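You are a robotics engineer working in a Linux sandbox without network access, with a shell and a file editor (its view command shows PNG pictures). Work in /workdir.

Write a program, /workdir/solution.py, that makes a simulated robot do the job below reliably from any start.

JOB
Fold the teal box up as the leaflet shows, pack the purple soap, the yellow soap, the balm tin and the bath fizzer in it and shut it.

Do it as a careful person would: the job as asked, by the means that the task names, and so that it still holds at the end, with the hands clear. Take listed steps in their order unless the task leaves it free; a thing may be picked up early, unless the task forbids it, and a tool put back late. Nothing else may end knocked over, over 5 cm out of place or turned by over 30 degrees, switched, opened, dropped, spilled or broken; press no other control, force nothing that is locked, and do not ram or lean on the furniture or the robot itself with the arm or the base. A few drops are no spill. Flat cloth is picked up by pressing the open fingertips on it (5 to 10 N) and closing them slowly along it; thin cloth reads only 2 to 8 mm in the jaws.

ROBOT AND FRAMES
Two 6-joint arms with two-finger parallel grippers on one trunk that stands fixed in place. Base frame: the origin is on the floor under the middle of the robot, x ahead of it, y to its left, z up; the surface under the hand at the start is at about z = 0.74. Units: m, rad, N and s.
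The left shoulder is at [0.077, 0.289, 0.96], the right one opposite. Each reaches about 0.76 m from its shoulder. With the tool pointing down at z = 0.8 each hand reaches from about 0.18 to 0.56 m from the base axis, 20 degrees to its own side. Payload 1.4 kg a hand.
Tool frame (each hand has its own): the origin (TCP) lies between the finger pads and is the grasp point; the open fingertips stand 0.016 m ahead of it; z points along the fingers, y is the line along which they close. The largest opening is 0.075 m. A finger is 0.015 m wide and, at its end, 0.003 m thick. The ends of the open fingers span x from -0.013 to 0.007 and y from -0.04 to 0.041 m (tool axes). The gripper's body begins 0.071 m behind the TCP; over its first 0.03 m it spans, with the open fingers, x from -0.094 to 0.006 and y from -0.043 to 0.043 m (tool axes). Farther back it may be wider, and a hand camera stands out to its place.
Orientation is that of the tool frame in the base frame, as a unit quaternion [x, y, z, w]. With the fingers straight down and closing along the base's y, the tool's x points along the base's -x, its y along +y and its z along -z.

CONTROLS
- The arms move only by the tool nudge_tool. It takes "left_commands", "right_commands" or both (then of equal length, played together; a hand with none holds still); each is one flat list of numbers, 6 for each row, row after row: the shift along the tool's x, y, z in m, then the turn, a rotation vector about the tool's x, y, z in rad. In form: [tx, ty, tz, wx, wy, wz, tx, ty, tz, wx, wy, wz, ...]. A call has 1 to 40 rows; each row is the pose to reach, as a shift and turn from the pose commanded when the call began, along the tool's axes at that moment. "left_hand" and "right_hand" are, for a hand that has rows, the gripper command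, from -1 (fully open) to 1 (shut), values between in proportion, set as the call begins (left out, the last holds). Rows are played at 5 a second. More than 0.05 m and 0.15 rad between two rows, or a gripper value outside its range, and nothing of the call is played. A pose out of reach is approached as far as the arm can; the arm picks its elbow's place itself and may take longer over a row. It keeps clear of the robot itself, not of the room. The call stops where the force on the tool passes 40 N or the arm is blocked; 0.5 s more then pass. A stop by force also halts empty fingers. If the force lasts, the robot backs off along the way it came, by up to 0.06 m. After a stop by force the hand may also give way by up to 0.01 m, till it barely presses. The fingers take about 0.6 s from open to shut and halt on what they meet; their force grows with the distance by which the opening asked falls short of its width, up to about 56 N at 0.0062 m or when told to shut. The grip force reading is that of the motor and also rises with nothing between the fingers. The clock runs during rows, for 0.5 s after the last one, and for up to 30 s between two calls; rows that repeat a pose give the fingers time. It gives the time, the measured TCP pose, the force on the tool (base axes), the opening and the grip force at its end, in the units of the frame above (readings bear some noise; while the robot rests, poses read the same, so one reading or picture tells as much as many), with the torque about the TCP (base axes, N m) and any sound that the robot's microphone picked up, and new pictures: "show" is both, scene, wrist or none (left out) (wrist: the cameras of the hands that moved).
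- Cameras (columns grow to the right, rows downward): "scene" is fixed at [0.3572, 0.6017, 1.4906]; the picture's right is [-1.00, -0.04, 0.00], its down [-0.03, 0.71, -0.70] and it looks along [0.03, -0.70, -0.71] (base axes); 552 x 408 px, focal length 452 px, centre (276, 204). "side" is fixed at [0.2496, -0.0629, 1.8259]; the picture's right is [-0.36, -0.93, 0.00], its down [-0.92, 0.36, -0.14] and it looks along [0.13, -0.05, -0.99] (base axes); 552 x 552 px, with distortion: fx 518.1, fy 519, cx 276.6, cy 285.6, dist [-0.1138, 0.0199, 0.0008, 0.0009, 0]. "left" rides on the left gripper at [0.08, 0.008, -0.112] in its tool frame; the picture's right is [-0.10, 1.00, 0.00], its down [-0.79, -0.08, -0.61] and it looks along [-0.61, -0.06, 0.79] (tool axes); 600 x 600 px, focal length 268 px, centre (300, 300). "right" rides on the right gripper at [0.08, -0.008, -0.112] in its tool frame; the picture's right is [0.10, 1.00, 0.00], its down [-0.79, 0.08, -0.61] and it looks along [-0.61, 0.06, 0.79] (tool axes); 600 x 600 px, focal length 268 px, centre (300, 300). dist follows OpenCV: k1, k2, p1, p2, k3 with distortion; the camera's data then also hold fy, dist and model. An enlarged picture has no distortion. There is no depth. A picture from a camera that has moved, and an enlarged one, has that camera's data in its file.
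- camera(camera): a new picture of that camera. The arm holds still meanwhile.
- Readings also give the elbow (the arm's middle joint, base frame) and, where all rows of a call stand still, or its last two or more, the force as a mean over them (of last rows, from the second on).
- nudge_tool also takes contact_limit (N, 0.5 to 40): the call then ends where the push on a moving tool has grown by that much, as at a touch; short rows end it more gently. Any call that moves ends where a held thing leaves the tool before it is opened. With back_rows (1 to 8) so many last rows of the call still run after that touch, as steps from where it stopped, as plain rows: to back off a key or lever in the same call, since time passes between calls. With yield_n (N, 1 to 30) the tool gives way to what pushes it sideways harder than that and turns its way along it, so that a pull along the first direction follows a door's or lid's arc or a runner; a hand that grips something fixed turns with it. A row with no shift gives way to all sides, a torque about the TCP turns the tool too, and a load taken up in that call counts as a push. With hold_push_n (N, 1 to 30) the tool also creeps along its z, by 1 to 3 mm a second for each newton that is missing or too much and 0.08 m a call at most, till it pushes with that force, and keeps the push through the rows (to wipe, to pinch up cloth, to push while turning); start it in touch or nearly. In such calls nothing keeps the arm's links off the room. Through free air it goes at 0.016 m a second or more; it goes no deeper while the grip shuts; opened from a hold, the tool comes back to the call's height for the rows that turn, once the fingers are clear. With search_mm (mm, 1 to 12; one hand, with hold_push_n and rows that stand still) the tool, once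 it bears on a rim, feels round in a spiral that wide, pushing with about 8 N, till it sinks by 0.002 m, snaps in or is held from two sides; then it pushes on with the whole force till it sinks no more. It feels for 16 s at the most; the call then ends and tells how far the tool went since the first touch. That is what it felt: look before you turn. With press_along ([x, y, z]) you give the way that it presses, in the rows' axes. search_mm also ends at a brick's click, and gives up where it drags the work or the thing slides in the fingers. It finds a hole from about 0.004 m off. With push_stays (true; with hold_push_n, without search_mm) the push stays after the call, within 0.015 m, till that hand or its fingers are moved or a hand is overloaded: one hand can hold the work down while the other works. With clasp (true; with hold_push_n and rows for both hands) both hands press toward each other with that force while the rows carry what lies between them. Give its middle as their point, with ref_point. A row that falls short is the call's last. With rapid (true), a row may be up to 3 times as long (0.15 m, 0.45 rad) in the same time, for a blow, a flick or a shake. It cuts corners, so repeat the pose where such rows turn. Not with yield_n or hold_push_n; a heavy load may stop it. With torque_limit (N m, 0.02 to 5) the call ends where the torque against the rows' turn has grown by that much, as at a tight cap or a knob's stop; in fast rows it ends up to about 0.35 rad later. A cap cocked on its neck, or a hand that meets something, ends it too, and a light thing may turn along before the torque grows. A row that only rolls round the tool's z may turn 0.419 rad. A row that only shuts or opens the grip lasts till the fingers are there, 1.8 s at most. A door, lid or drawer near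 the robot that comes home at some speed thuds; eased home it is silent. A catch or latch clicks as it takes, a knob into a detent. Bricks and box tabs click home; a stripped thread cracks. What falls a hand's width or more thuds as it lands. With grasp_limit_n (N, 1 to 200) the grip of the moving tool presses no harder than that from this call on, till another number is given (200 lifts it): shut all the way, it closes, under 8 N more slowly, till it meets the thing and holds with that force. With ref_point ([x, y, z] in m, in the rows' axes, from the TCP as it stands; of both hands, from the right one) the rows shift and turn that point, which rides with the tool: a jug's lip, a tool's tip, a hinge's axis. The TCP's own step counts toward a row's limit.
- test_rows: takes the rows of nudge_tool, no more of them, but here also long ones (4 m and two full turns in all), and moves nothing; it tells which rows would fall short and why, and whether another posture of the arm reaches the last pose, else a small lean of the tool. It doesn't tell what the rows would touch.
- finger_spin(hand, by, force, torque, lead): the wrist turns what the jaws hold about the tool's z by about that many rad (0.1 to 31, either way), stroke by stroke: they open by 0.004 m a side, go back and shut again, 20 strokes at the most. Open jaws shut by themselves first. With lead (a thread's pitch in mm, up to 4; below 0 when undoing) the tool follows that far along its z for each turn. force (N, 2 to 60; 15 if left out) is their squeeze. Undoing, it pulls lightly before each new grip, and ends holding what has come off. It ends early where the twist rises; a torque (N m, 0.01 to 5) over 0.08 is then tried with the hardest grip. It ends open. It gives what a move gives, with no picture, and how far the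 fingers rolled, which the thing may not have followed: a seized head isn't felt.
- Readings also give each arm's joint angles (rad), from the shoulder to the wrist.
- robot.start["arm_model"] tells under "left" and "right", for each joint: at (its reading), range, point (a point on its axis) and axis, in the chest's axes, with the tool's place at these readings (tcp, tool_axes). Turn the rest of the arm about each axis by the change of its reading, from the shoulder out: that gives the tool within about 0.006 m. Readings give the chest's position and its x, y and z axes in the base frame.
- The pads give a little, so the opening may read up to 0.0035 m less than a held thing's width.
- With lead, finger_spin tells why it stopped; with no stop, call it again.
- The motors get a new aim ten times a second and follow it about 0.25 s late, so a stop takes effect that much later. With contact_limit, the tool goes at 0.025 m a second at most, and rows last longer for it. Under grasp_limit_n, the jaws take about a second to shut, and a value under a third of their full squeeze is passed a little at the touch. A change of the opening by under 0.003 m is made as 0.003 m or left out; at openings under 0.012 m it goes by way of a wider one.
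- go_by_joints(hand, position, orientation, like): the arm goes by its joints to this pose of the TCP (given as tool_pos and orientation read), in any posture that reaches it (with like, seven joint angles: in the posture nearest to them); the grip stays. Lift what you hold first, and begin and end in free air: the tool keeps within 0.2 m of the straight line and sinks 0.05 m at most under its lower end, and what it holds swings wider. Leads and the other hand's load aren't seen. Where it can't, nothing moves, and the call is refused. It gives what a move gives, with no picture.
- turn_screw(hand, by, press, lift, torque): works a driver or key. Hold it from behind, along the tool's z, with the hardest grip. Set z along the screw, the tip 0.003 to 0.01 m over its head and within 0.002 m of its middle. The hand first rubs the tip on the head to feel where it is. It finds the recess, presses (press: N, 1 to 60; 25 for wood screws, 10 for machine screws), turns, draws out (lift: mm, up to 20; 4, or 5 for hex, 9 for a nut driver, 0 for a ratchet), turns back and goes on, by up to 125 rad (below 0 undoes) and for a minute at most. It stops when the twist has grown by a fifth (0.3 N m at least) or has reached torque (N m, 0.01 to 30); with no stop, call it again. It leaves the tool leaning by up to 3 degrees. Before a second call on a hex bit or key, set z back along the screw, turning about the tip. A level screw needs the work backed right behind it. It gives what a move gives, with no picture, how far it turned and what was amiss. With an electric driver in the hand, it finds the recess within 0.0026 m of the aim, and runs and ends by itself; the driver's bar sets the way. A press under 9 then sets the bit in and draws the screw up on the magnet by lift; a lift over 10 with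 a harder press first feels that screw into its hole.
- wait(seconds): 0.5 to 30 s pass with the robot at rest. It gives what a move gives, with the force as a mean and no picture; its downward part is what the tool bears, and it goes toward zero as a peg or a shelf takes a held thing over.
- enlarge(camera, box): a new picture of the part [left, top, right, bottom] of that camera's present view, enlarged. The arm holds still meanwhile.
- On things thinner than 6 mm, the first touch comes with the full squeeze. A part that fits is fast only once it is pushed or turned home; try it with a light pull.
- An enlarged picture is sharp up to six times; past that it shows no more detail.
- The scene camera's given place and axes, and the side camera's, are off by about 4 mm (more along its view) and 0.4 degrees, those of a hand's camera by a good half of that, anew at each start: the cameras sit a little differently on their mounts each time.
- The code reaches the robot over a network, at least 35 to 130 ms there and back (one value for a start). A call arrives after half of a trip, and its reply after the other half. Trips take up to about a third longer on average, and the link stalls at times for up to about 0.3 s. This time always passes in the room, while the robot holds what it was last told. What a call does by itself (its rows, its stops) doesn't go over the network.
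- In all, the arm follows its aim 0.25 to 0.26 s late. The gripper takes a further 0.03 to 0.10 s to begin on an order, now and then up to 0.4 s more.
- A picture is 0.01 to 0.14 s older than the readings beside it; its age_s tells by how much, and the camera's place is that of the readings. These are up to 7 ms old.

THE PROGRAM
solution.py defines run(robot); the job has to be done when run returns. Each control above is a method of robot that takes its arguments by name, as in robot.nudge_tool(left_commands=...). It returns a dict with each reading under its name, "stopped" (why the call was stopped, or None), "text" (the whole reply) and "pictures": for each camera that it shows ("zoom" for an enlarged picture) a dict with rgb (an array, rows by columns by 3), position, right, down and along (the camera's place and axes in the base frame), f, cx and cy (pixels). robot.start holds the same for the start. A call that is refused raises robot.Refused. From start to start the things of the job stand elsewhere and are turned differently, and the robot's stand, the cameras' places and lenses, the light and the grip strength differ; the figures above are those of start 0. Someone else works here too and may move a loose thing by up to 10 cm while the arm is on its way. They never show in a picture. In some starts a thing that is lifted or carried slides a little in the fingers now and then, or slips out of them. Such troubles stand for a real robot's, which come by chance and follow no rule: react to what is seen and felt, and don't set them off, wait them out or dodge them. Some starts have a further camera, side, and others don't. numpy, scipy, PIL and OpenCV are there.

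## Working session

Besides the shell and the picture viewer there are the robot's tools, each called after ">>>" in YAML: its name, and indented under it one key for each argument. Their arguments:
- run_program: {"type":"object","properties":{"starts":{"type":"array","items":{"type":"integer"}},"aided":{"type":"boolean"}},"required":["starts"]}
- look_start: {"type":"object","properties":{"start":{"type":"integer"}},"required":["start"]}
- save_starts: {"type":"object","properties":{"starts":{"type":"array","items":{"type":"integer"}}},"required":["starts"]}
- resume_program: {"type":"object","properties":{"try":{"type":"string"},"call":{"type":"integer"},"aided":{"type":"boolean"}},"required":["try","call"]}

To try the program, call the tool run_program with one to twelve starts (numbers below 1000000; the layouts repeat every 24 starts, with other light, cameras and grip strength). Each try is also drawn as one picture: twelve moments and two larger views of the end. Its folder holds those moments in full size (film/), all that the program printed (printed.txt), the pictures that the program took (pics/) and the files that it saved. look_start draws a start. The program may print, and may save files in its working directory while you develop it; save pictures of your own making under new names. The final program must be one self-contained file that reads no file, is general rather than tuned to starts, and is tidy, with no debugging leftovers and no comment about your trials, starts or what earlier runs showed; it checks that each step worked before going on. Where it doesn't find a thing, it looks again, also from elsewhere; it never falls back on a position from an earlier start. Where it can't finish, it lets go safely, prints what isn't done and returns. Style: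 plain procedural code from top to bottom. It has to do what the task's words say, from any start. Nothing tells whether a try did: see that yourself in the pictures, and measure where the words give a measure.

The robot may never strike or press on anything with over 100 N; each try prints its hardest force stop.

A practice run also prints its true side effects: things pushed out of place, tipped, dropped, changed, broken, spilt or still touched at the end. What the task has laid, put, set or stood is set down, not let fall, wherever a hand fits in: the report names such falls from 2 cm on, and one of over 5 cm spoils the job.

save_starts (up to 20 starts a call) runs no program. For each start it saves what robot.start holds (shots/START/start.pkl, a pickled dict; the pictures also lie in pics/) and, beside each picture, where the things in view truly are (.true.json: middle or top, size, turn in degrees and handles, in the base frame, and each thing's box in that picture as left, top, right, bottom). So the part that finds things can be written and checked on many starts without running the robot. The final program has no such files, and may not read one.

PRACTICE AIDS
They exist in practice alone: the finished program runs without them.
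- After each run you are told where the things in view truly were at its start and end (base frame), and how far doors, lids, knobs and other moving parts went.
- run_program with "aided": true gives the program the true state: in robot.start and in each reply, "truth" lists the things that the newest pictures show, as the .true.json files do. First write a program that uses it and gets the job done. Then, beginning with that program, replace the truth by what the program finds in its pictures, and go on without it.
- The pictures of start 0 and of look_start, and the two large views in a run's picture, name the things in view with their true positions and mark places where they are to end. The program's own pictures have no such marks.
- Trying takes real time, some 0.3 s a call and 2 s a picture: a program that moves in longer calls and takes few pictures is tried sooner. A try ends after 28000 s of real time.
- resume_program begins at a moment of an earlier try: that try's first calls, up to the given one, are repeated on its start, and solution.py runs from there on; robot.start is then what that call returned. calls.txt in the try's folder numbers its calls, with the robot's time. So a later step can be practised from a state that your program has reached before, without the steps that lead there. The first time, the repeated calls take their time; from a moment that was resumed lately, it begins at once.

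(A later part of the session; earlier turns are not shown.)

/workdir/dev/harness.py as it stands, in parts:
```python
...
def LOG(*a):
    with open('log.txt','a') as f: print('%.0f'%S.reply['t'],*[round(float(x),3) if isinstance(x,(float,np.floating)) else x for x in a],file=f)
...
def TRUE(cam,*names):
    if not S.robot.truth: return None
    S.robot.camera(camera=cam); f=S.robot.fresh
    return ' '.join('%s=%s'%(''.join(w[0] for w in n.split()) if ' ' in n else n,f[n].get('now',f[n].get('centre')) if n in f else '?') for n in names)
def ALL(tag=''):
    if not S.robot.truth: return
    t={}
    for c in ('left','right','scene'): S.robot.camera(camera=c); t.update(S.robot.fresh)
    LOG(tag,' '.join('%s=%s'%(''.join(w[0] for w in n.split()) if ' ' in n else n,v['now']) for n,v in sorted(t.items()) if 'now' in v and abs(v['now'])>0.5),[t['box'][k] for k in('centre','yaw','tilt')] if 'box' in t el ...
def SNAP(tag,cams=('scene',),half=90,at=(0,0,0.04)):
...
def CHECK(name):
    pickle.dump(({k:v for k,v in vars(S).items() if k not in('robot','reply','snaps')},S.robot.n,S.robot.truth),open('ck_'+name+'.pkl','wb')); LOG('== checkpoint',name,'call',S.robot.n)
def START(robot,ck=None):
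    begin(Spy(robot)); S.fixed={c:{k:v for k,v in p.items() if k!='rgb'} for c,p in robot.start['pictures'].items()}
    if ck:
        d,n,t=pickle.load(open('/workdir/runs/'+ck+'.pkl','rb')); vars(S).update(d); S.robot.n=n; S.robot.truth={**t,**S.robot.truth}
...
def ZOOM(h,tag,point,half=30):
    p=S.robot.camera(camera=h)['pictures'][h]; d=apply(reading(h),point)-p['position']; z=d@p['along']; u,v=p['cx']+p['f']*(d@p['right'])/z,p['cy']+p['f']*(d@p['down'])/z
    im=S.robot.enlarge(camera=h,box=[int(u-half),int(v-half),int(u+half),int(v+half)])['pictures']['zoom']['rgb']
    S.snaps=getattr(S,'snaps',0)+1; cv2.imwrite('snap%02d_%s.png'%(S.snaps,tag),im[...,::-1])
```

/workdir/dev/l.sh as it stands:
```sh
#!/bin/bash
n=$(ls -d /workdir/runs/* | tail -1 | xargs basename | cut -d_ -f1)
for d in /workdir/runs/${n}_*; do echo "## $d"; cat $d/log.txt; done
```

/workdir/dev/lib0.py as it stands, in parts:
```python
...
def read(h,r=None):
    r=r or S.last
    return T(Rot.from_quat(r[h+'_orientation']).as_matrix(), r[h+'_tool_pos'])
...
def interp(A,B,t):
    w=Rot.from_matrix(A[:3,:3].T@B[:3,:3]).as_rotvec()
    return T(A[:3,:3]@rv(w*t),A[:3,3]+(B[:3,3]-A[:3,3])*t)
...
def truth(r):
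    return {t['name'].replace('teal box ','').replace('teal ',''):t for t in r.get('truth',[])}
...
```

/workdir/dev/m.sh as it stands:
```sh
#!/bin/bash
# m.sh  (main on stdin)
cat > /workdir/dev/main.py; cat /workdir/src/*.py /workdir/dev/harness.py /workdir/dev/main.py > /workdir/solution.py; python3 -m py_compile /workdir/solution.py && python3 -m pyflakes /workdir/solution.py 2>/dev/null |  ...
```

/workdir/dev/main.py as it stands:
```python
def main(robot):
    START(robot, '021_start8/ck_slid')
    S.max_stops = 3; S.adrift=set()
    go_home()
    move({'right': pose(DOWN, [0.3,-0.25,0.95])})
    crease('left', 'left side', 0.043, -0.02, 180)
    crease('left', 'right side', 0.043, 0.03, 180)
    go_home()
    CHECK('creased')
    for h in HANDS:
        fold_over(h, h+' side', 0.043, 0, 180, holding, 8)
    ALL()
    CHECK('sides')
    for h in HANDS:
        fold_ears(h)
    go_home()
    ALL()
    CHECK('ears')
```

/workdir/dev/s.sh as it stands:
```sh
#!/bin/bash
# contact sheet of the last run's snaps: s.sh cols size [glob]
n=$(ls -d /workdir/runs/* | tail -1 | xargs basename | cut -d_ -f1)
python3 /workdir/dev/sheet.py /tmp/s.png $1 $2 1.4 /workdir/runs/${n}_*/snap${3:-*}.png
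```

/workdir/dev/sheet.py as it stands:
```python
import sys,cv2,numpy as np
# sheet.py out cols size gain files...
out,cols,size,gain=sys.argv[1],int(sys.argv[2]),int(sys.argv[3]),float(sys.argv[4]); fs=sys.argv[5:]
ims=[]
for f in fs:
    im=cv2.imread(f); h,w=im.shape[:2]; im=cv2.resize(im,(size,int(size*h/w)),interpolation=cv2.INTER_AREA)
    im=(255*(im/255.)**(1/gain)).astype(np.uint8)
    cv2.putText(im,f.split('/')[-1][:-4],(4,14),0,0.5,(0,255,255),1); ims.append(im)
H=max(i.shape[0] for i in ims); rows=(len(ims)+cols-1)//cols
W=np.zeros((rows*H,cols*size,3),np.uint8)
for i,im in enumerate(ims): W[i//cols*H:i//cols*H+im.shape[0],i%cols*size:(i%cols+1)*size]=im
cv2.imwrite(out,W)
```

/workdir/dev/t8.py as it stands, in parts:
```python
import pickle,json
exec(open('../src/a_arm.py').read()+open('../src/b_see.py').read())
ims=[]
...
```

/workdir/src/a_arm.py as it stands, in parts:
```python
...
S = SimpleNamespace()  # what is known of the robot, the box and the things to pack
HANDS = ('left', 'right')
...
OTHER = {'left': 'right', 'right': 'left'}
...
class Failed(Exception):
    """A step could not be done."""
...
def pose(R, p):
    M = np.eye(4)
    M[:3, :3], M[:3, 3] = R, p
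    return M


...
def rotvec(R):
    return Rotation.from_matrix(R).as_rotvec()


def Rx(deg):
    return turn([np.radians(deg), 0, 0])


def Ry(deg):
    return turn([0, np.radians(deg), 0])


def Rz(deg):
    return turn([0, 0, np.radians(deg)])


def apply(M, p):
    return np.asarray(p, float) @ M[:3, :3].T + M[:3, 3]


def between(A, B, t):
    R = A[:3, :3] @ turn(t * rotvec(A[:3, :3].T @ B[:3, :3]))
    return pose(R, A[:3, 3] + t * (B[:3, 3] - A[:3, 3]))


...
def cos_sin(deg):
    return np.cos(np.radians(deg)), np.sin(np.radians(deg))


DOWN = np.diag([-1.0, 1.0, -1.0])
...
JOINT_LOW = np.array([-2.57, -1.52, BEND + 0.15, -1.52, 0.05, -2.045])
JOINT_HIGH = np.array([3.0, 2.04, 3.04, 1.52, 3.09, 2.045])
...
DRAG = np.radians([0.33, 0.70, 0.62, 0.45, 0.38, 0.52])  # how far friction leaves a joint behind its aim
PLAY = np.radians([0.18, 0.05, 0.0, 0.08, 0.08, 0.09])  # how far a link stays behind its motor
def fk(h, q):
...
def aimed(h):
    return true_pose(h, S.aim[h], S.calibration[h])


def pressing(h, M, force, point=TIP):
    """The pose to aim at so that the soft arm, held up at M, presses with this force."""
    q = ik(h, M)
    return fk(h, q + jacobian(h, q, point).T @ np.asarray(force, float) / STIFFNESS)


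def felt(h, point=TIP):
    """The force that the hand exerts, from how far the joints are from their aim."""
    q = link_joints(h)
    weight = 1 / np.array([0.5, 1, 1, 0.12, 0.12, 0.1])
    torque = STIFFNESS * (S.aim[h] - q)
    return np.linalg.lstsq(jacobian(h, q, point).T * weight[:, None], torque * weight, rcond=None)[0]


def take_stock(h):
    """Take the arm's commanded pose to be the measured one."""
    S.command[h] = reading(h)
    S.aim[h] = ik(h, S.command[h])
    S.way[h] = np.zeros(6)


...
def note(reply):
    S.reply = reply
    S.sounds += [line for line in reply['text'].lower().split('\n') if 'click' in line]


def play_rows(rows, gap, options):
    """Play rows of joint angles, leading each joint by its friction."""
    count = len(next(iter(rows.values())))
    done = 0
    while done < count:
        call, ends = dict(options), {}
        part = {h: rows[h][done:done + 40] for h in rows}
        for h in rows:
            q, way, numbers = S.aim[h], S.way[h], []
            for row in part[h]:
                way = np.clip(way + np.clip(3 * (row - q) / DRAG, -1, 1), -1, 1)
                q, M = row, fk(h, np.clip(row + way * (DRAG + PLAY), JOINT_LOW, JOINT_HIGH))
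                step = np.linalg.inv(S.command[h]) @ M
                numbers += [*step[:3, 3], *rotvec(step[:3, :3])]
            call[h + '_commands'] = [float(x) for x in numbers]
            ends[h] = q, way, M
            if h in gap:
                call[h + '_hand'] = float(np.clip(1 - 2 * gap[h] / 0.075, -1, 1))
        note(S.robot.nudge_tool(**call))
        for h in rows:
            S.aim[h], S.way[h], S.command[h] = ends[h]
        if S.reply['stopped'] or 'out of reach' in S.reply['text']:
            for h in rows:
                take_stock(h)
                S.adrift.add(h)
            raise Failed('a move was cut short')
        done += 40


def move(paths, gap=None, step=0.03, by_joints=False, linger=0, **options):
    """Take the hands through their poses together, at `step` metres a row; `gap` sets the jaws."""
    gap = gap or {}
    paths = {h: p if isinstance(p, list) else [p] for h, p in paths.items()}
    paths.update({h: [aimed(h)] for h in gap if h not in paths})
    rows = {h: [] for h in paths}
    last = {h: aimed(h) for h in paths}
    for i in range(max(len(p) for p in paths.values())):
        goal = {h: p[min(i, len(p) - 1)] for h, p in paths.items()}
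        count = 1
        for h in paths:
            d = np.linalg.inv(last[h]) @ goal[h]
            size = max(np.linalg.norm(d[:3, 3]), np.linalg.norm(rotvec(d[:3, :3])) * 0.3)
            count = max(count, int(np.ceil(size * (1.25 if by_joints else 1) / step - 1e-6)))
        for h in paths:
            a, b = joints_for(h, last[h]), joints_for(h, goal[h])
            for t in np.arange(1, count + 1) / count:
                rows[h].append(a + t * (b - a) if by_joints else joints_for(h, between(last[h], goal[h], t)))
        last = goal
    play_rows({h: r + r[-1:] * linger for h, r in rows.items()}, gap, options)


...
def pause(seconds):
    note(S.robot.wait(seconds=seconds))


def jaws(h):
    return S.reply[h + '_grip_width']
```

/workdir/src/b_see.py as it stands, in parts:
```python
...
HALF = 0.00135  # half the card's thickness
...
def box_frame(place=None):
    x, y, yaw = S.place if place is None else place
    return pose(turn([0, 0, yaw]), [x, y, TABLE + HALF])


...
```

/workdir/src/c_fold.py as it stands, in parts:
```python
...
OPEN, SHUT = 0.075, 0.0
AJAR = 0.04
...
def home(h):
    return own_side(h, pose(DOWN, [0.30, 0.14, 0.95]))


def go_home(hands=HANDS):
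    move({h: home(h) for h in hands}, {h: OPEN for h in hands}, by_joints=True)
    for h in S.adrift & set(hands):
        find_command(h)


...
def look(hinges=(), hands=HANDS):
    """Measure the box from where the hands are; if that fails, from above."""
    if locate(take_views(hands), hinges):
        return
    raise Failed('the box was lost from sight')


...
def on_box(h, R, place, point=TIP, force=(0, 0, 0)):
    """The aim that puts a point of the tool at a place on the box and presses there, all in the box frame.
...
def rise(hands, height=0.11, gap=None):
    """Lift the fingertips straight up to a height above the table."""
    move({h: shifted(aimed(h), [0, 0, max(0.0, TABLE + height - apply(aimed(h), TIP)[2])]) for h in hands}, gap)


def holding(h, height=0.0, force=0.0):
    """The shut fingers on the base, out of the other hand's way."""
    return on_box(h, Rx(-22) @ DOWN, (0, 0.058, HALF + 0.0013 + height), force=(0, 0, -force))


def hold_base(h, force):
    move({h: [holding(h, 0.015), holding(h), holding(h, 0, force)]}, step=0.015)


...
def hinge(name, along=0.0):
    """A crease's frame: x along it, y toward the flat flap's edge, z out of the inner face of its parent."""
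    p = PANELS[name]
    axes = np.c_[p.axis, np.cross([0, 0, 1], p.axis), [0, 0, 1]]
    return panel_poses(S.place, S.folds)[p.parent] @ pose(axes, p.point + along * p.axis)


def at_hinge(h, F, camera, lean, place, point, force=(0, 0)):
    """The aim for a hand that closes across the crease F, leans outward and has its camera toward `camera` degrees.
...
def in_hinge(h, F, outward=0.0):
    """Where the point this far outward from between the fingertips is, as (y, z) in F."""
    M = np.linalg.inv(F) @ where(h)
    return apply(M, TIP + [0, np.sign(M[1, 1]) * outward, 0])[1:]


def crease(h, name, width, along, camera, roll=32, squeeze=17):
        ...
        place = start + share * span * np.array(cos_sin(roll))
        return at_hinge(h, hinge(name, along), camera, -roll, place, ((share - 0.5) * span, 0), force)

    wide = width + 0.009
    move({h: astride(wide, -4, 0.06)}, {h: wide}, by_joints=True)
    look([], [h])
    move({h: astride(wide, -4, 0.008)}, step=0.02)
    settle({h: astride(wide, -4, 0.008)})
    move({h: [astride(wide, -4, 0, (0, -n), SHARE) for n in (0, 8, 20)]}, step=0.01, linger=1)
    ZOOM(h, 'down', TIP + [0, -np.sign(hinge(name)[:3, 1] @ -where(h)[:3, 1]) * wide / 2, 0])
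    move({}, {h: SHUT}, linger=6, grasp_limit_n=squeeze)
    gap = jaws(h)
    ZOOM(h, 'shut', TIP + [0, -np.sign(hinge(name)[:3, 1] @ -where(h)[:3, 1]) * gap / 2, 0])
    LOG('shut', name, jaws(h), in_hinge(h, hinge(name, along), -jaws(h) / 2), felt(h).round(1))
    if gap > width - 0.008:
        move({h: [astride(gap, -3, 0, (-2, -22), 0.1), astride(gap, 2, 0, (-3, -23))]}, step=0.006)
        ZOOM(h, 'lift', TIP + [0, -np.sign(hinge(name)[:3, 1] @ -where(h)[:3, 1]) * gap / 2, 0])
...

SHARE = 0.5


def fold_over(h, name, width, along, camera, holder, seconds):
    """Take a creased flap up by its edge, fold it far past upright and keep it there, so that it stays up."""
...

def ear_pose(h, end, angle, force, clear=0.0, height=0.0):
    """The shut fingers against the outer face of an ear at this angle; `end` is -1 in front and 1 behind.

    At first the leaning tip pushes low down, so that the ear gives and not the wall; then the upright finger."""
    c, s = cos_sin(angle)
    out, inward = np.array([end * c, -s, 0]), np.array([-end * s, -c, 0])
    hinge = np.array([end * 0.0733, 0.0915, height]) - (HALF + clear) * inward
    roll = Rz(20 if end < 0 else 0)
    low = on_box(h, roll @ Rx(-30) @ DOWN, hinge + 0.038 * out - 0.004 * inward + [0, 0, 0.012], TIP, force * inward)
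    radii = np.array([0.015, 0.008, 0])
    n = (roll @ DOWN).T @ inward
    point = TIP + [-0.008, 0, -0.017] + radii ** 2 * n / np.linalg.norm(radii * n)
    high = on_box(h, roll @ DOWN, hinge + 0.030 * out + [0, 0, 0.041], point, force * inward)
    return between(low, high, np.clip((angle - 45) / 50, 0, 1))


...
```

```bash
cd /workdir; dev/l.sh | cut -c1-300; dev/s.sh 6 230
```

```text
## /workdir/runs/028_start8
54 shut left side 0.048 [-0.0011 -0.0035] [  0.5  -0.1 -18. ]
61 rolled 0.0 [-0.0049 -0.0028] [  1.6  -4.  -20.1] ls=13.0
67 creased 16.003 ls=12.9
82 shut right side 0.046 [ 0.0005 -0.0013] [  0.7   0.1 -19.6]
88 rolled 0.039 [-0.004  -0.0048] [  0.2   7.4 -21.2] rs=34.7
94 creased 18.157 rs=13.6
98 == checkpoint creased call 73
107 up ls=63.3 [0.0178 0.0274] [ 0.1 -5.9 -0.6]
109 over ls=135.1 [-0.0206  0.0197] [ 0.4 -4.3 -4.8]
121 set left side 79.404 [ 0.402   0.0818 -0.0455] ls=79.9
129 up rs=48.8 [0.02   0.0261] [0.1 6.1 0.3]
131 over rs=128.0 [-0.0214  0.0219] [ 0.4  4.5 -4.5]
143 set right side 80.892 [ 0.4006  0.0838 -0.0398] rs=75.4
143  lbe=-1.3 lfe=-1.3 ls=79.9 rs=75.4 [[0.406, 0.08, 0.742], -94.0, 0]
143 == checkpoint sides call 100
152 28 lfe=36.8 ls=80.2 [ 1.  -1.5 -1.2]
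154 56 lfe=88.1 ls=84.4 [ 1.  -0.9 -0.9]
156 98 lfe=106.5 ls=87.3 [ 0.7 -0.1  0. ]
158 140 lfe=140.7 ls=84.6 [ 0.4  0.8 -1.4]
168 set left front ear lfe=82.6 ls=80.0
173 28 lbe=68.1 ls=82.6 [-0.6 -0.3  0.8]
174 56 lbe=102.1 ls=80.8 [-1.   0.2  0.4]
176 98 lbe=135.0 ls=73.9 [-0.4  0.4  0.6]
178 140 lbe=165.4 ls=73.6 [-0.3  0.4  0.9]
188 set left back ear lbe=97.9 ls=73.4
198 28 rfe=52.2 rs=91.4 [1.4 0.3 1. ]
199 56 rfe=55.5 rs=92.5 [ 4.   5.2 -5.6]
202 98 rfe=57.0 rs=92.5 [ 5.1  2.7 -0.7]
203 140 rfe=145.4 rs=89.4 [ 2.5  0.3 -2.5]
213 set right front ear rfe=85.6 rs=75.5
218 28 rbe=63.9 rs=75.6 [-0.1  0.9 -0.1]
220 56 rbe=100.1 rs=75.6 [-0.8 -0.4  0.7]
220 .py", line 787, in fold_ears
    fold_ear(h, end)
    ~~~~~~~~^^^^^^^^
  File "solution.py", line 773, in fold_ear
    move({h: [ear_pose(h, end, a, 3.5) for a in part]}, step=0.02)
    ~~~~^^^^^^^^^^^^^^^^^^^^^^^^^^^^^^^^^^^^^^^^^^^^^^^^^^^^^^^^^^
  File "solution.py", line 220, in move
    play_rows({h: r + r[-1:] * linger for h, r in rows.items()}, gap, options)
    ~~~~~~~~~^^^^^^^^^^^^^^^^^^^^^^^^^^^^^^^^^^^^^^^^^^^^^^^^^^^^^^^^^^^^^^^^^
  File "solution.py", line 190, in play_rows
    note(S.robot.nudge_tool(**call))
         ~~~~~~~~~~~~~~~~~~^^^^^^^^
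  File "solution.py", line 801, in f
    r=getattr(s.r,k)(**kw); s.n+=1; s.take(r)
           ~~~~~~~~~~~~^^
Refused: row 8 steps farther than a row can; nothing moved
```

View /tmp/s.png

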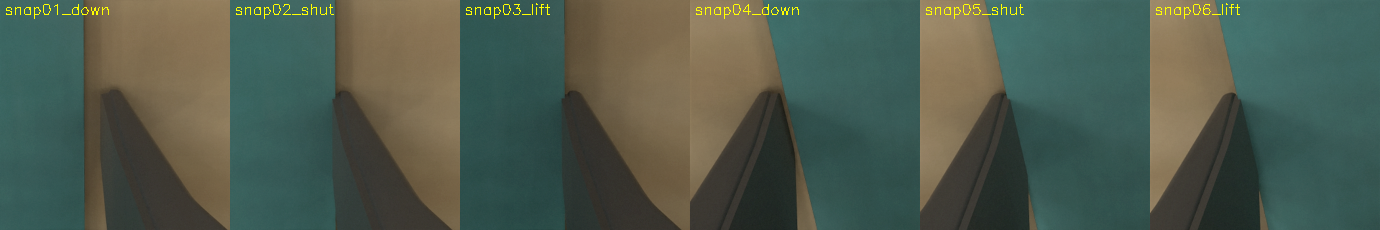

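```bash
cd /workdir; python3 - <<'EOF'
s=open('src/a_arm.py').read()
a=s.index('def play_rows'); b=s.index('def move(')
s=s[:a]+'''def row_count(A, B, step):
    d = np.linalg.inv(A) @ B
    return max(1, int(np.ceil(max(np.linalg.norm(d[:3, 3]), 0.33 * np.linalg.norm(rotvec(d[:3, :3]))) / step - 1e-6)))


def play_rows(rows, gap, options):
    """Play rows of joint angles, leading each joint by its friction."""
    commands = [{h: S.command[h] for h in rows}]
    for row in zip(*rows.values()):
        last, goal = commands[-1], {}
        for h, q in zip(rows, row):
            S.way[h] = np.clip(S.way[h] + np.clip(3 * (q - S.aim[h]) / DRAG, -1, 1), -1, 1)
            S.aim[h] = q
            goal[h] = fk(h, np.clip(q + S.way[h] * (DRAG + PLAY), JOINT_LOW, JOINT_HIGH))
        count = max(row_count(last[h], goal[h], 0.047) for h in rows)
        commands += [{h: between(last[h], goal[h], (i + 1) / count) for h in rows} for i in range(count)]
    for first in range(1, len(commands), 40):
        call = {h + '_hand': float(np.clip(1 - 2 * gap[h] / 0.075, -1, 1)) for h in gap}
        for h in rows:
            steps = [np.linalg.inv(S.command[h]) @ row[h] for row in commands[first:first + 40]]
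            call[h + '_commands'] = [float(x) for M in steps for x in (*M[:3, 3], *rotvec(M[:3, :3]))]
            S.command[h] = S.command[h] @ steps[-1]
        note(S.robot.nudge_tool(**call, **options))
        if S.reply['stopped'] or 'out of reach' in S.reply['text']:
            for h in rows:
                take_stock(h)
                S.adrift.add(h)
            raise Failed('a move was cut short')


'''+s[b:]
s=s.replace('''        count = 1
        for h in paths:
            d = np.linalg.inv(last[h]) @ goal[h]
            size = max(np.linalg.norm(d[:3, 3]), np.linalg.norm(rotvec(d[:3, :3])) * 0.3)
            count = max(count, int(np.ceil(size * (1.25 if by_joints else 1) / step - 1e-6)))
''','''        count = max(row_count(last[h], goal[h], step) for h in paths)
''')
s=s.replace("step=0.03, by_joints","step=0.033, by_joints")
open('src/a_arm.py','w').write(s)

c=open('src/c_fold.py').read()
import re
c=re.sub(r"\n *ZOOM\(.*", "", c)
c=c.replace("SHARE) for n","0.5) for n").replace("SHARE = 0.5\n\n\n","")
c=c[:c.index('def ear_pose')]+'''def ear_pose(h, end, angle, force=0.0, clear=0.0, height=0.0):
    """The shut fingertips low against the outer face of an ear at this angle; `end` is -1 in front and 1 behind."""
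    c, s = cos_sin(angle)
    out, inward = np.array([end * c, -s, 0]), np.array([-end * s, -c, 0])
    place = [end * 0.0733, 0.0925, 0.012 + height] + 0.037 * out - (HALF + 0.005 + clear) * inward
    lean = np.interp(angle, [30, 110], [28, 14])
    return on_box(h, Rx(-lean) @ Rz(-135 if end < 0 else 20) @ DOWN, place, force=force * inward)


def fold_ear(h, end):
    name = h + (' front ear' if end < 0 else ' back ear')
    move({h: ear_pose(h, end, 0, 0, 0.02, 0.06)}, {h: SHUT}, by_joints=True)
    move({h: ear_pose(h, end, 0, 0, 0.02)}, step=0.02)
    for part in (((0, 1), (12, 2), (25, 2.5)), ((40, 1.5), (55, 1)), ((70, 1), (85, 1), (100, 1)), ((115, 1), (130, 1))):
        move({h: [ear_pose(h, end, a, n) for a, n in part]}, step=0.016)
        LOG(part[-1], TRUE(h, name, h + ' side'), felt(h).round(1))
    pause(4)
    move({h: [ear_pose(h, end, a, 0, 0.003) for a in (115, 95, 75)] + [ear_pose(h, end, 65, 0, 0.008, 0.06)]},
         step=0.02)
    S.folds[name] = 80
    LOG('set', name, TRUE(h, name, h + ' side'))


def fold_ears(h):
    g = OTHER[h]
    move({g: holding(g, 0.07), h: home(h)}, {g: SHUT, h: SHUT}, by_joints=True)
    hold_base(g, 15)
    for end in (1, -1):
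        fold_ear(h, end)
    move({g: [holding(g), holding(g, 0.07)]}, step=0.02)


def on_wall(h, name, along, camera, angle=90, height=0.0):
    """The fingers round a wall that stands at this angle."""
    place = 0.019 * np.array(cos_sin(angle)) + [0, height]
    return at_hinge(h, hinge(name, along), camera, 90 - angle, place, (0, 0))


def grip_wall(h, name, along, camera, force):
    angle = S.folds[name]
    move({h: on_wall(h, name, along, camera, angle, 0.06)}, {h: 0.034}, by_joints=True)
    move({h: on_wall(h, name, along, camera, angle)}, step=0.02)
    move({h: on_wall(h, name, along, camera)}, {h: SHUT}, step=0.012, linger=4, grasp_limit_n=force)


def let_go(h, gap=0.034):
    move({}, {h: gap}, linger=1, grasp_limit_n=200)
    rise([h], 0.085)


TURNED_PLACE = np.array([0.35, 0.02, np.pi / 2])


def turn_box():
    """Take the box by its right side and turn it, so that its front is to the right and its lid to the left."""
    start = S.place.copy()
    grip_wall('right', 'right side', 0.03, 180 + np.degrees(start[2]), 15)
    grip = np.linalg.inv(box_frame()) @ aimed('right')
    LOG('gripped', jaws('right'))
    move({'right': [box_frame(start + t * (TURNED_PLACE - start)) @ grip for t in np.linspace(0, 1, 7)]}, step=0.02, linger=1)
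    S.place = TURNED_PLACE.copy()
    let_go('right')
    look(['left side', 'right side'])


def crease_front():
    """Hold the front wall down and tip the box up over it until the crease between them gives."""
    F = hinge('front', 0.012)

    def presser(height, force=0):
        return at_hinge('right', F, 180, 30, (0.015, HALF + 0.0015 + height), (0, 0), (0, -force))

    move({'right': presser(0.07)}, {'right': SHUT}, by_joints=True)
    grip_wall('left', 'right side', -0.035, 90, 14)
    move({'right': [presser(0.012), presser(0), presser(0, 18)]}, step=0.015)
    grip = aimed('left')

    def tipped(angle, force):
        G = F @ pose(Rx(-angle), 0) @ np.linalg.inv(F)
        R = F[:3, :3] @ Rx(-angle / 4) @ F[:3, :3].T @ grip[:3, :3]
        return pressing('left', pose(R, apply(G, grip[:3, 3])), force * G[:3, 2])

    for a, n in ((10, 1.5), (20, 3), (30, 3), (40, 2), (48, 1.5)):
        move({'left': tipped(a, n)}, step=0.012)
        LOG(a, TRUE('right', 'front wall', 'wall top'), felt('left').round(1), felt('right').round(1))
    SNAP('tipped')
    pause(2)
    move({'left': [tipped(a, 0) for a in (40, 30, 20)]}, step=0.015)
    move({'left': [tipped(a, 0) for a in (18, 12, 6, 0)], 'right': [presser(0, 3), presser(0.004), presser(0.01), presser(0.07)]}, step=0.015)
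    let_go('left')
    S.folds['front'] = 18
    look(['front'])
    LOG('front', S.folds['front'], S.place, TRUE('right', 'front wall'))
'''
open('src/c_fold.py','w').write(c)
EOF
dev/m.sh <<'EOF'
def main(robot):
    START(robot, '028_start8/ck_sides')
    S.max_stops = 3
    for h in HANDS:
        fold_ears(h)
    go_home()
    look(['left side','right side','left front ear','right front ear','left back ear','right back ear'])
    LOG({k:round(v) for k,v in S.folds.items() if v}, S.place)
    ALL()
    CHECK('ears')
    turn_box()
    LOG(S.place); ALL()
    CHECK('turned')
    crease_front()
    ALL(); SNAP('end')
    CHECK('front')
EOF
```

```text
(no output)
```

>>> resume_program:
  try: "028_start8"
  call: 100
  aided: true

```text
start 8: the program ran to its end; ended at 283 s after 89 calls; force stops 0; side effects: gift box front is still touched; gift box right side is still touched; picture: runs/029_start8/film.png
truly, at the start (base frame, m): teal box middle [0.383, 0.05, 0.741], turned -90.0 degrees; purple soap middle [0.28, 0.381, 0.751], turned 131.0 degrees; teal box inside top [0.385, 0.05, 0.743], turned -90.0 degrees; yellow soap middle [0.314, -0.124, 0.751], turned 79.0 degrees; balm tin middle [0.337, 0.262, 0.75], turned 87.0 degrees; bath fizzer middle [0.252, -0.205, 0.752], turned 98.0 degrees; teal box right front ear middle [0.283, -0.063, 0.741], turned to -0.0 degrees (shut 90.0, open 0.0); teal box right side middle [0.383, -0.063, 0.741], turned to 0.0 degrees (shut 90.0, open 0.0); teal box left front ear middle [0.283, 0.163, 0.741], turned to -0.0 degrees (shut 90.0, open 0.0); teal box left side middle [0.383, 0.163, 0.741], turned to 0.0 degrees (shut 90.0, open 0.0); teal box front wall middle [0.285, 0.05,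 0.741], turned to -0.0 degrees (shut 90.0, open 0.0); teal box wall top middle [0.26, 0.05, 0.741], turned to -0.0 degrees (shut 90.0, open 0.0); teal box inner wall middle [0.236, 0.05, 0.741], turned to 0.0 degrees (shut 90.0, open 0.0); teal box right back ear middle [0.481, -0.063, 0.741], turned to 0.0 degrees (shut 90.0, open 0.0); teal box left back ear middle [0.481, 0.163, 0.741], turned to 0.0 degrees (shut 90.0, open 0.0); teal box back wall middle [0.482, 0.05, 0.741], turned to -0.0 degrees (shut 90.0, open 0.0)
truly, at the end (base frame, m): teal box middle [0.358, 0.005, 0.772], turned -6.0 degrees; purple soap middle [0.28, 0.381, 0.751], turned 131.0 degrees; teal box inside top [0.358, 0.006, 0.774], turned -6.0 degrees; yellow soap middle [0.347, -0.187, 0.751], turned 13.0 degrees; balm tin middle [0.212, 0.265, 0.75], turned -36.0 degrees; bath fizzer middle [0.252, -0.205, 0.752], turned 98.0 degrees; teal box front wall middle [0.348, -0.087, 0.741], turned to 23.2 degrees (shut 90.0, open 0.0); teal box wall top middle [0.346, -0.112, 0.741], turned to 0.2 degrees (shut 90.0, open 0.0); teal box right back ear middle [0.432, 0.057, 0.821], turned to 86.8 degrees (shut 90.0, open 0.0); teal box right side middle [0.449, -0.013, 0.792], turned to 88.2 degrees (shut 90.0, open 0.0); teal box inner wall middle [0.343, -0.136, 0.742], turned to 0.0 degrees (shut 90.0, open 0.0); teal box left front ear middle [0.279, -0.072, 0.764], turned to 74.2 degrees (shut 90.0, open 0.0); teal box right front ear middle [0.415, -0.082, 0.761], turned to 79.1 degrees (shut 90.0, open 0.0); teal box back wall middle [0.367, 0.095, 0.81], turned to -1.0 degrees (shut 90.0, open 0.0); teal box left side middle [0.262, 0.006, 0.791], turned to 78.1 degrees (shut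 90.0, open 0.0); teal box right lid wing middle [0.479, 0.172, 0.846], turned to 0.0 degrees (shut 90.0, open 0.0)
truly, parts that move: teal box right front ear turns from 90 (shut) to 0 (open) degrees: -0 at the start, -0 to 135.6 on the way, 79.1 at the end; teal box right side turns from 90 (shut) to 0 (open) degrees: 0 at the start, 0 to 128.1 on the way, 88.2 at the end; teal box left front ear turns from 90 (shut) to 0 (open) degrees: -0 at the start, -1.9 to 129.8 on the way, 74.2 at the end; teal box left side turns from 90 (shut) to 0 (open) degrees: 0 at the start, 0 to 135.3 on the way, 78.1 at the end; teal box front wall turns from 90 (shut) to 0 (open) degrees: -0 at the start, -0 to 25.1 on the way, 23.2 at the end; teal box wall top turns from 90 (shut) to 0 (open) degrees: -0 at the start, -0 to 0.2 on the way, 0.2 at the end; teal box inner wall turns from 90 (shut) to 0 (open) degrees: 0 at the start, 0 to 0 on the way, 0 at the end; teal box right back ear turns from 90 (shut) to 0 (open) degrees: 0 at the start, 0 to 150 on the way, 86.8 at the end
```

```bash
cd /workdir; dev/l.sh | cut -c1-300; dev/s.sh 2 450
```

```text
## /workdir/runs/029_start8
153 (25, 2.5) lbe=48.5 ls=79.9 [-1.1 -1.1  0.5]
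155 (55, 1) lbe=68.3 ls=79.9 [-0.7 -0.4 -0.1]
157 (100, 1) lbe=124.4 ls=82.7 [-0.8  0.3  0.4]
158 (130, 1) lbe=147.5 ls=77.4 [-0.6  0.6  0.8]
165 set left back ear lbe=85.4 ls=74.2
174 (25, 2.5) lfe=29.4 ls=76.9 [0.1 0.9 4.7]
176 (55, 1) lfe=43.0 ls=81.0 [ 0.5 -0.1  1.1]
178 (100, 1) lfe=98.0 ls=82.8 [ 0.6 -0.2  0.4]
179 (130, 1) lfe=129.8 ls=79.8 [ 0.9 -0.  -0.7]
186 set left front ear lfe=74.6 ls=78.1
202 (25, 2.5) rbe=44.3 rs=77.4 [-0.1  1.6 -0.4]
203 (55, 1) rbe=64.1 rs=77.7 [-0.5  0.8 -0.1]
205 (100, 1) rbe=127.1 rs=79.3 [-1.5 -0.7  0.8]
206 (130, 1) rbe=150.0 rs=71.8 [-0.8 -0.7  0.5]
213 set right back ear rbe=86.9 rs=69.4
223 (25, 2.5) rfe=34.1 rs=77.3 [0.2 0.4 0.8]
224 (55, 1) rfe=41.9 rs=82.6 [0.7 0.4 0.2]
226 (100, 1) rfe=109.5 rs=85.2 [0.7 0.1 0.1]
228 (130, 1) rfe=135.6 rs=74.8 [ 0.9 -0.3 -0.4]
235 set right front ear rfe=78.2 rs=74.0
242 {'left side': 79, 'left front ear': 75, 'left back ear': 87, 'right side': 75, 'right front ear': 80, 'right back ear': 80} [ 0.4056  0.0849 -0.042 ]
242  lbe=85.4 lfe=74.6 ls=78.1 rbe=86.9 rfe=78.2 rs=74.0 [[0.406, 0.08, 0.742], -94.0, 0]
242 == checkpoint ears call 164
251 gripped 0.003
260 [0.3513 0.022  1.564 ]
260  lbe=85.3 lfe=74.4 ls=78.1 rbe=86.9 rfe=78.1 rs=75.7 [[0.35, 0.018, 0.742], -2.0, 0]
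260 == checkpoint turned call 175
277 10 fw=6.6 wt=0.1 [-0.8 -0.8  3.1] [ -0.6  -0.1 -16.4]
279 20 fw=16.0 wt=0.2 [-1.  -1.9  4.2] [ -0.6  -0.1 -16.4]
280 30 fw=23.6 wt=0.2 [-0.5 -3.4  4.6] [ -0.6   0.1 -16.7]
281 40 fw=25.0 wt=0.2 [-6.3 -1.1  8.5] [ -0.7   0.5 -17.1]
281 !!STOP 189 None ['pproached as far as the arm can: row 2 (row 2: the arm would meet the other arm; short by 0.003 m and 0.0 rad)']
283 Traceback (most recent call last):
  File "solution.py", line 883, in run
    try: main(robot)
         ~~~~^^^^^^^
  File "solution.py", line 902, in main
    crease_front()
    ~~~~~~~~~~~~^^
  File "solution.py", line 826, in crease_front
    move({'left': tipped(a, n)}, step=0.012)
    ~~~~^^^^^^^^^^^^^^^^^^^^^^^^^^^^^^^^^^^^
  File "solution.py", line 217, in move
    play_rows({h: r + r[-1:] * linger for h, r in rows.items()}, gap, options)
    ~~~~~~~~~^^^^^^^^^^^^^^^^^^^^^^^^^^^^^^^^^^^^^^^^^^^^^^^^^^^^^^^^^^^^^^^^^
  File "solution.py", line 199, in play_rows
    raise Failed('a move was cut short')
<run_path>.Failed: a move was cut short
[ WARN:0@0.023] global loadsave.cpp:275 findDecoder imread_('/workdir/runs/029_*/snap*.png'): can't open/read file: check file path/integrity
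Traceback (most recent call last):
  File "/workdir/dev/sheet.py", line 6, in <module>
    im=cv2.imread(f); h,w=im.shape[:2]; im=cv2.resize(im,(size,int(size*h/w)),interpolation=cv2.INTER_AREA)
                          ^^^^^^^^
AttributeError: 'NoneType' object has no attribute 'shape'
```

```bash
cd /workdir; python3 - <<'EOF'
c=open('src/c_fold.py').read()
c=c.replace('''    move({h: on_wall(h, name, along, camera, angle)}, step=0.02)
    move({h: on_wall(h, name, along, camera)}, {h: SHUT}, step=0.012, linger=4, grasp_limit_n=force)
''','''    move({h: on_wall(h, name, along, camera, angle)}, step=0.02)
    move({}, {h: SHUT}, linger=4, grasp_limit_n=force)
''')
a=c.index('    def tipped(angle'); 
c=c[:a]+'''    def tipped(angle, force):
        G = F @ pose(Rx(-angle), 0) @ np.linalg.inv(F)
        upright = pose(Ry(0.85 * angle * np.sign(F[:3, 0] @ grip[:3, 1])), 0)
        return pressing('left', G @ grip @ upright, force * G[:3, 2])

    for a, n in ((10, 1.5), (20, 3), (28, 3.5), (36, 3)):
        move({'left': tipped(a, n)}, step=0.012)
        LOG(a, TRUE('right', 'front wall', 'wall top'), felt('left').round(1), felt('right').round(1))
    pause(2)
    move({'left': [tipped(a, 0) for a in (30, 20, 12)]}, step=0.015)
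    move({'left': [tipped(a, 0) for a in (9, 6, 3, 0)], 'right': [presser(0, 3), presser(0.004), presser(0.01), presser(0.07)]}, step=0.015)
    let_go('left')
    S.folds['front'] = 10
    look(['front'])
    LOG('front', S.folds['front'], S.place, TRUE('right', 'front wall'))


def holding_behind(height=0.0, force=0.0):
    """The left hand's shut fingers on the base of the turned box."""
    return at_hinge('left', hinge('front', 0.012), 180, -28, (-0.108, HALF + 0.0015 + height), (0, 0), (0, -force))


def front(lean, place, point=(0, 0), force=(0, 0)):
    return at_hinge('right', hinge('front'), 180, lean, place, point, force)


def polar(radius, angle):
    return radius * np.array(cos_sin(angle))


FRONT = ('front wall', 'wall top', 'inner wall')


def crease_top():
    """Lift the front flap, grip it down to the wall's top and bend it there."""
    outer = (AJAR / 2, 0)
    move({'right': front(35, (0.106, 0.05), outer), 'left': holding_behind(0.07)}, {'right': AJAR, 'left': SHUT}, by_joints=True)
    move({'right': [front(35, (0.104, 0.012), outer), front(35, (0.102, 0.001), outer)],
          'left': [holding_behind(0.012), holding_behind()]}, step=0.018)
    move({'right': front(35, (0.084, 0.001), outer, (-1, 0)), 'left': holding_behind(0, 18)}, step=0.012)
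    LOG('under', TRUE('right', *FRONT), in_hinge('right', hinge('front'), AJAR / 2))
    move({'right': [front(35, polar(r, a), outer, polar(2, a + 90)) for r, a in ((0.072, 10), (0.058, 28), (0.046, 48))]}, step=0.014)
    LOG('lifted', TRUE('right', *FRONT), in_hinge('right', hinge('front'), AJAR / 2))
    SNAP('lifted', ['right'])
    top = polar(0.043, 55)
    move({'right': front(35, top, (0, -0.002), polar(2, 145))}, {'right': SHUT}, step=0.006, linger=3, grasp_limit_n=35)
    LOG('gripped', jaws('right'), TRUE('right', *FRONT), in_hinge('right', hinge('front')))
    SNAP('gripped', ['right'])
    for lean, force in ((22, -1), (10, -3), (0, -4), (-10, -3)):
        move({'right': front(lean, top, (0, -0.002), polar(force, 145))}, step=0.014)
        LOG(lean, TRUE('right', *FRONT), in_hinge('right', hinge('front')), felt('right').round(1))
    SNAP('rolled', ['right'])
    move({'right': front(10, top, (0, -0.002))}, step=0.025)
    move({'right': front(20, top, (0, -0.002))}, {'right': 0.05}, linger=1, grasp_limit_n=200)
    move({'right': front(30, polar(0.105, 50))}, step=0.025)
    LOG('free', TRUE('right', *FRONT))


def lock_front():
    """Push the front wall up and its flap over the ears, press the inner wall down and pinch until it clicks."""
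    gap = 0.046
    inner = (-gap / 2 - 0.002, 0)
    move({'right': [front(20, (0.11, 0.08), inner), front(20, (0.10, 0.045), inner)]}, {'right': gap})
    for lean, place, force in ((20, (0.06, 0.05), (-1, 0)), (20, (0.025, 0.066), (-2, 0)), (20, (-0.005, 0.069), (-3, 0)), (18, (-0.022, 0.066), (-3, -2)),
                               (14, (-0.031, 0.056), (-1, -4)), (10, (-0.034, 0.044), (1, -6)), (8, (-0.034, 0.036), (3, -9)), (6, (-0.033, 0.03), (5, -12)), (4, (-0.028, 0.022), (5, -8))):
        move({'right': front(lean, place, inner, force)}, step=0.012)
        LOG(place, TRUE('right', *FRONT, 'left side', 'right side', 'left front ear', 'right front ear'), in_hinge('right', hinge('front'), inner[0]), felt('right').round(1))
        if place[0] < -0.02: SNAP('push', ['right'])
    move({'right': front(0, (-0.0035, 0.014), (0, 0), (0, -2))}, {'right': SHUT}, step=0.005, linger=5, grasp_limit_n=30)
    LOG('pinched', jaws('right'), TRUE('right', *FRONT, 'left side', 'right side'), in_hinge('right', hinge('front')), S.sounds)
    SNAP('pinched', ['right'])
    move({}, {'right': 0.04}, linger=2, grasp_limit_n=200)
    LOG('opened', TRUE('right', *FRONT, 'left side', 'right side'))
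'''
c=c.replace("(115, 1), (130, 1))):","(115, 1), (130 if end > 0 else 145, 1))):")
open('src/c_fold.py','w').write(c)
EOF
dev/m.sh <<'EOF'
def main(robot):
    START(robot, '029_start8/ck_turned')
    S.max_stops = 3
    crease_front()
    CHECK('front')
    crease_top()
    CHECK('top')
    lock_front()
    CHECK('locked')
EOF
```

```text
(no output)
```

>>> resume_program:
  try: "029_start8"
  call: 175
  aided: true

```text
start 8: the program ran to its end; ended at 338 s after 74 calls; force stops 0; side effects: gift box is still touched; picture: runs/030_start8/film.png
truly, at the start (base frame, m): teal box middle [0.383, 0.05, 0.741], turned -90.0 degrees; purple soap middle [0.28, 0.381, 0.751], turned 131.0 degrees; teal box inside top [0.385, 0.05, 0.743], turned -90.0 degrees; yellow soap middle [0.314, -0.124, 0.751], turned 79.0 degrees; balm tin middle [0.337, 0.262, 0.75], turned 87.0 degrees; bath fizzer middle [0.252, -0.205, 0.752], turned 98.0 degrees; teal box right front ear middle [0.283, -0.063, 0.741], turned to -0.0 degrees (shut 90.0, open 0.0); teal box right side middle [0.383, -0.063, 0.741], turned to 0.0 degrees (shut 90.0, open 0.0); teal box left front ear middle [0.283, 0.163, 0.741], turned to -0.0 degrees (shut 90.0, open 0.0); teal box left side middle [0.383, 0.163, 0.741], turned to 0.0 degrees (shut 90.0, open 0.0); teal box front wall middle [0.285, 0.05, 0.741], turned to -0.0 degrees (shut 90.0, open 0.0); teal box wall top middle [0.26, 0.05, 0.741], turned to -0.0 degrees (shut 90.0, open 0.0); teal box inner wall middle [0.236, 0.05, 0.741], turned to 0.0 degrees (shut 90.0, open 0.0); teal box right back ear middle [0.481, -0.063, 0.741], turned to 0.0 degrees (shut 90.0, open 0.0); teal box left back ear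 middle [0.481, 0.163, 0.741], turned to 0.0 degrees (shut 90.0, open 0.0); teal box back wall middle [0.482, 0.05, 0.741], turned to -0.0 degrees (shut 90.0, open 0.0)
truly, at the end (base frame, m): teal box middle [0.36, 0.015, 0.741], turned -2.0 degrees; purple soap middle [0.28, 0.381, 0.751], turned 131.0 degrees; teal box inside top [0.36, 0.017, 0.743], turned -2.0 degrees; yellow soap middle [0.349, -0.184, 0.751], turned 11.0 degrees; balm tin middle [0.216, 0.265, 0.75], turned -39.0 degrees; bath fizzer middle [0.252, -0.205, 0.752], turned 98.0 degrees; teal box front wall middle [0.357, -0.083, 0.742], turned to 1.0 degrees (shut 90.0, open 0.0); teal box wall top middle [0.356, -0.108, 0.742], turned to 0.2 degrees (shut 90.0, open 0.0); teal box left back ear middle [0.29, 0.093, 0.767], turned to 85.2 degrees (shut 90.0, open 0.0); teal box back wall middle [0.363, 0.114, 0.741], turned to 0.0 degrees (shut 90.0, open 0.0); teal box left front ear middle [0.287, -0.063, 0.768], turned to 74.3 degrees (shut 90.0, open 0.0); teal box inner wall middle [0.355, -0.132, 0.743], turned to -0.0 degrees (shut 90.0, open 0.0); teal box right front ear middle [0.431, -0.066, 0.771], turned to 77.9 degrees (shut 90.0, open 0.0); teal box left side middle [0.264, 0.018, 0.763], turned to 78.1 degrees (shut 90.0, open 0.0); teal box right back ear middle [0.438, 0.087, 0.77], turned to 86.8 degrees (shut 90.0, open 0.0); teal box right side middle [0.459, 0.012, 0.762], turned to 69.5 degrees (shut 90.0, open 0.0)
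truly, parts that move: teal box right front ear turns from 90 (shut) to 0 (open) degrees: -0 at the start, -0 to 135.6 on the way, 77.9 at the end; teal box right side turns from 90 (shut) to 0 (open) degrees: 0 at the start, 0 to 90.3 on the way, 69.5 at the end; teal box left front ear turns from 90 (shut) to 0 (open) degrees: -0 at the start, -1.3 to 129.8 on the way, 74.3 at the end; teal box left side turns from 90 (shut) to 0 (open) degrees: 0 at the start, 0 to 82.8 on the way, 78.1 at the end; teal box front wall turns from 90 (shut) to 0 (open) degrees: -0 at the start, -0 to 15.6 on the way, 1 at the end; teal box wall top turns from 90 (shut) to 0 (open) degrees: -0 at the start, -0 to 0.2 on the way, 0.2 at the end; teal box inner wall turns from 90 (shut) to 0 (open) degrees: 0 at the start, 0 to 0 on the way, -0 at the end; teal box right back ear turns from 90 (shut) to 0 (open) degrees: 0 at the start, 0 to 150 on the way, 86.8 at the end
```

```bash
cd /workdir; dev/l.sh | cut -c1-300; dev/s.sh 5 290
```

```text
## /workdir/runs/030_start8
278 10 fw=3.2 wt=0.1 [-2.7  0.   6. ] [ -0.8   0.1 -17. ]
279 20 fw=4.8 wt=0.1 [-4.7 -1.  10.5] [ -0.9   0.3 -17.2]
281 28 fw=13.4 wt=0.1 [-6.5 -0.2  8.4] [ -1.    0.9 -18.1]
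282 36 fw=15.6 wt=0.2 [-8.2 -0.2 10.2] [ -1.    0.9 -18.1]
292 front 3.349 [0.355  0.0189 1.5606] fw=3.6
292 == checkpoint front call 196
300 under fw=3.3 wt=0.2 iw=-0.0 [0.0764 0.0084]
302 lifted fw=3.3 wt=0.2 iw=-0.0 [0.0222 0.0407]
304 gripped 0.0 fw=3.3 wt=0.2 iw=-0.0 [0.019  0.0415]
307 22 fw=3.3 wt=0.2 iw=-0.0 [0.0304 0.0334] [0.2 0.1 0.1]
309 10 fw=3.3 wt=0.2 iw=-0.0 [0.0412 0.0297] [ 0.  -0.1  0.2]
310 0 fw=3.3 wt=0.2 iw=-0.0 [0.0461 0.0304] [0.  0.1 0.1]
312 -10 fw=3.3 wt=0.2 iw=-0.0 [0.0393 0.034 ] [-0.2 -0.1 -0.1]
317 free fw=3.3 wt=0.2 iw=-0.0
317 == checkpoint top call 219
320 (0.06, 0.05) fw=3.3 wt=0.2 iw=-0.0 ls=78.1 rs=69.5 lfe=74.3 rfe=77.9 [0.0564 0.0506] [-0.1 -0.3  1.1]
321 (0.025, 0.066) fw=3.3 wt=0.2 iw=-0.0 ls=78.1 rs=69.5 lfe=74.3 rfe=77.9 [0.0158 0.0702] [ 0.1 -0.6  0.4]
323 (-0.005, 0.069) fw=3.3 wt=0.2 iw=-0.0 ls=78.1 rs=69.5 lfe=74.3 rfe=77.9 [-0.0207  0.0754] [ 0.1 -0.8  0.6]
324 (-0.022, 0.066) fw=3.3 wt=0.2 iw=-0.0 ls=78.1 rs=69.5 lfe=74.3 rfe=77.9 [-0.0329  0.0656] [-0.1 -0.5  0.6]
326 (-0.031, 0.056) fw=3.3 wt=0.2 iw=-0.0 ls=78.1 rs=69.5 lfe=74.3 rfe=77.9 [-0.0281  0.0452] [-0.1 -0.3  0.8]
328 (-0.034, 0.044) fw=3.3 wt=0.2 iw=-0.0 ls=78.1 rs=69.5 lfe=74.3 rfe=77.9 [-0.016   0.0243] [-0.1 -0.1  0.2]
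329 (-0.034, 0.036) fw=3.3 wt=0.2 iw=-0.0 ls=78.1 rs=69.5 lfe=74.3 rfe=77.9 [0.0016 0.0076] [-0.   0.1 -0.3]
331 (-0.033, 0.03) fw=0.4 wt=0.2 iw=-0.0 ls=78.1 rs=69.5 lfe=74.3 rfe=77.9 [0.0095 0.0015] [-0.4 -1.7 -3.7]
332 (-0.028, 0.022) fw=0.4 wt=0.2 iw=-0.0 ls=78.1 rs=69.5 lfe=74.3 rfe=77.9 [0.0094 0.0016] [ 0.2 -1.3 -2.7]
336 pinched 0.0 fw=1.0 wt=0.2 iw=-0.0 ls=78.1 rs=69.5 [-0.0042  0.0078] []
338 opened fw=1.0 wt=0.2 iw=-0.0 ls=78.1 rs=69.5
338 == checkpoint locked call 249
```

```bash
cd /workdir; cat >> dev/harness.py <<'EOF'
_play = play_rows
def play_rows(rows, gap, options):
    for h, r in rows.items():
        q = np.array(r); over = np.maximum(JOINT_LOW - q, q - JOINT_HIGH).max(0)
        if over.max() > -0.02: LOG('!!LIMIT', h, 'joint', int(over.argmax()) + 1, round(float(np.degrees(over.max())), 1), 'call', S.robot.n + 1, traceback.extract_stack()[-3].name)
    _play(rows, gap, options)
EOF
python3 - <<'EOF'
c=open('/workdir/src/c_fold.py').read()
c=c.replace("grip_wall('left', 'right side', -0.035, 90, 14)","grip_wall('left', 'left side', 0.04, 90, 14)")
c=c.replace("F = hinge('front', 0.012)\n","F = hinge('front', 0.008)\n")
c=c.replace("    SNAP('lifted', ['right'])","    SNAP('lifted', ['right'])\n    if S.robot.truth['front wall']['now'] < 20: raise Failed('no')")
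open('/workdir/src/c_fold.py','w').write(c)
EOF
dev/m.sh <<'EOF'
def main(robot):
    START(robot, '029_start8/ck_turned')
    S.max_stops = 3
    crease_front()
    CHECK('front')
    crease_top()
    CHECK('top')
    lock_front()
    CHECK('locked')
EOF
```

```text
(no output)
```

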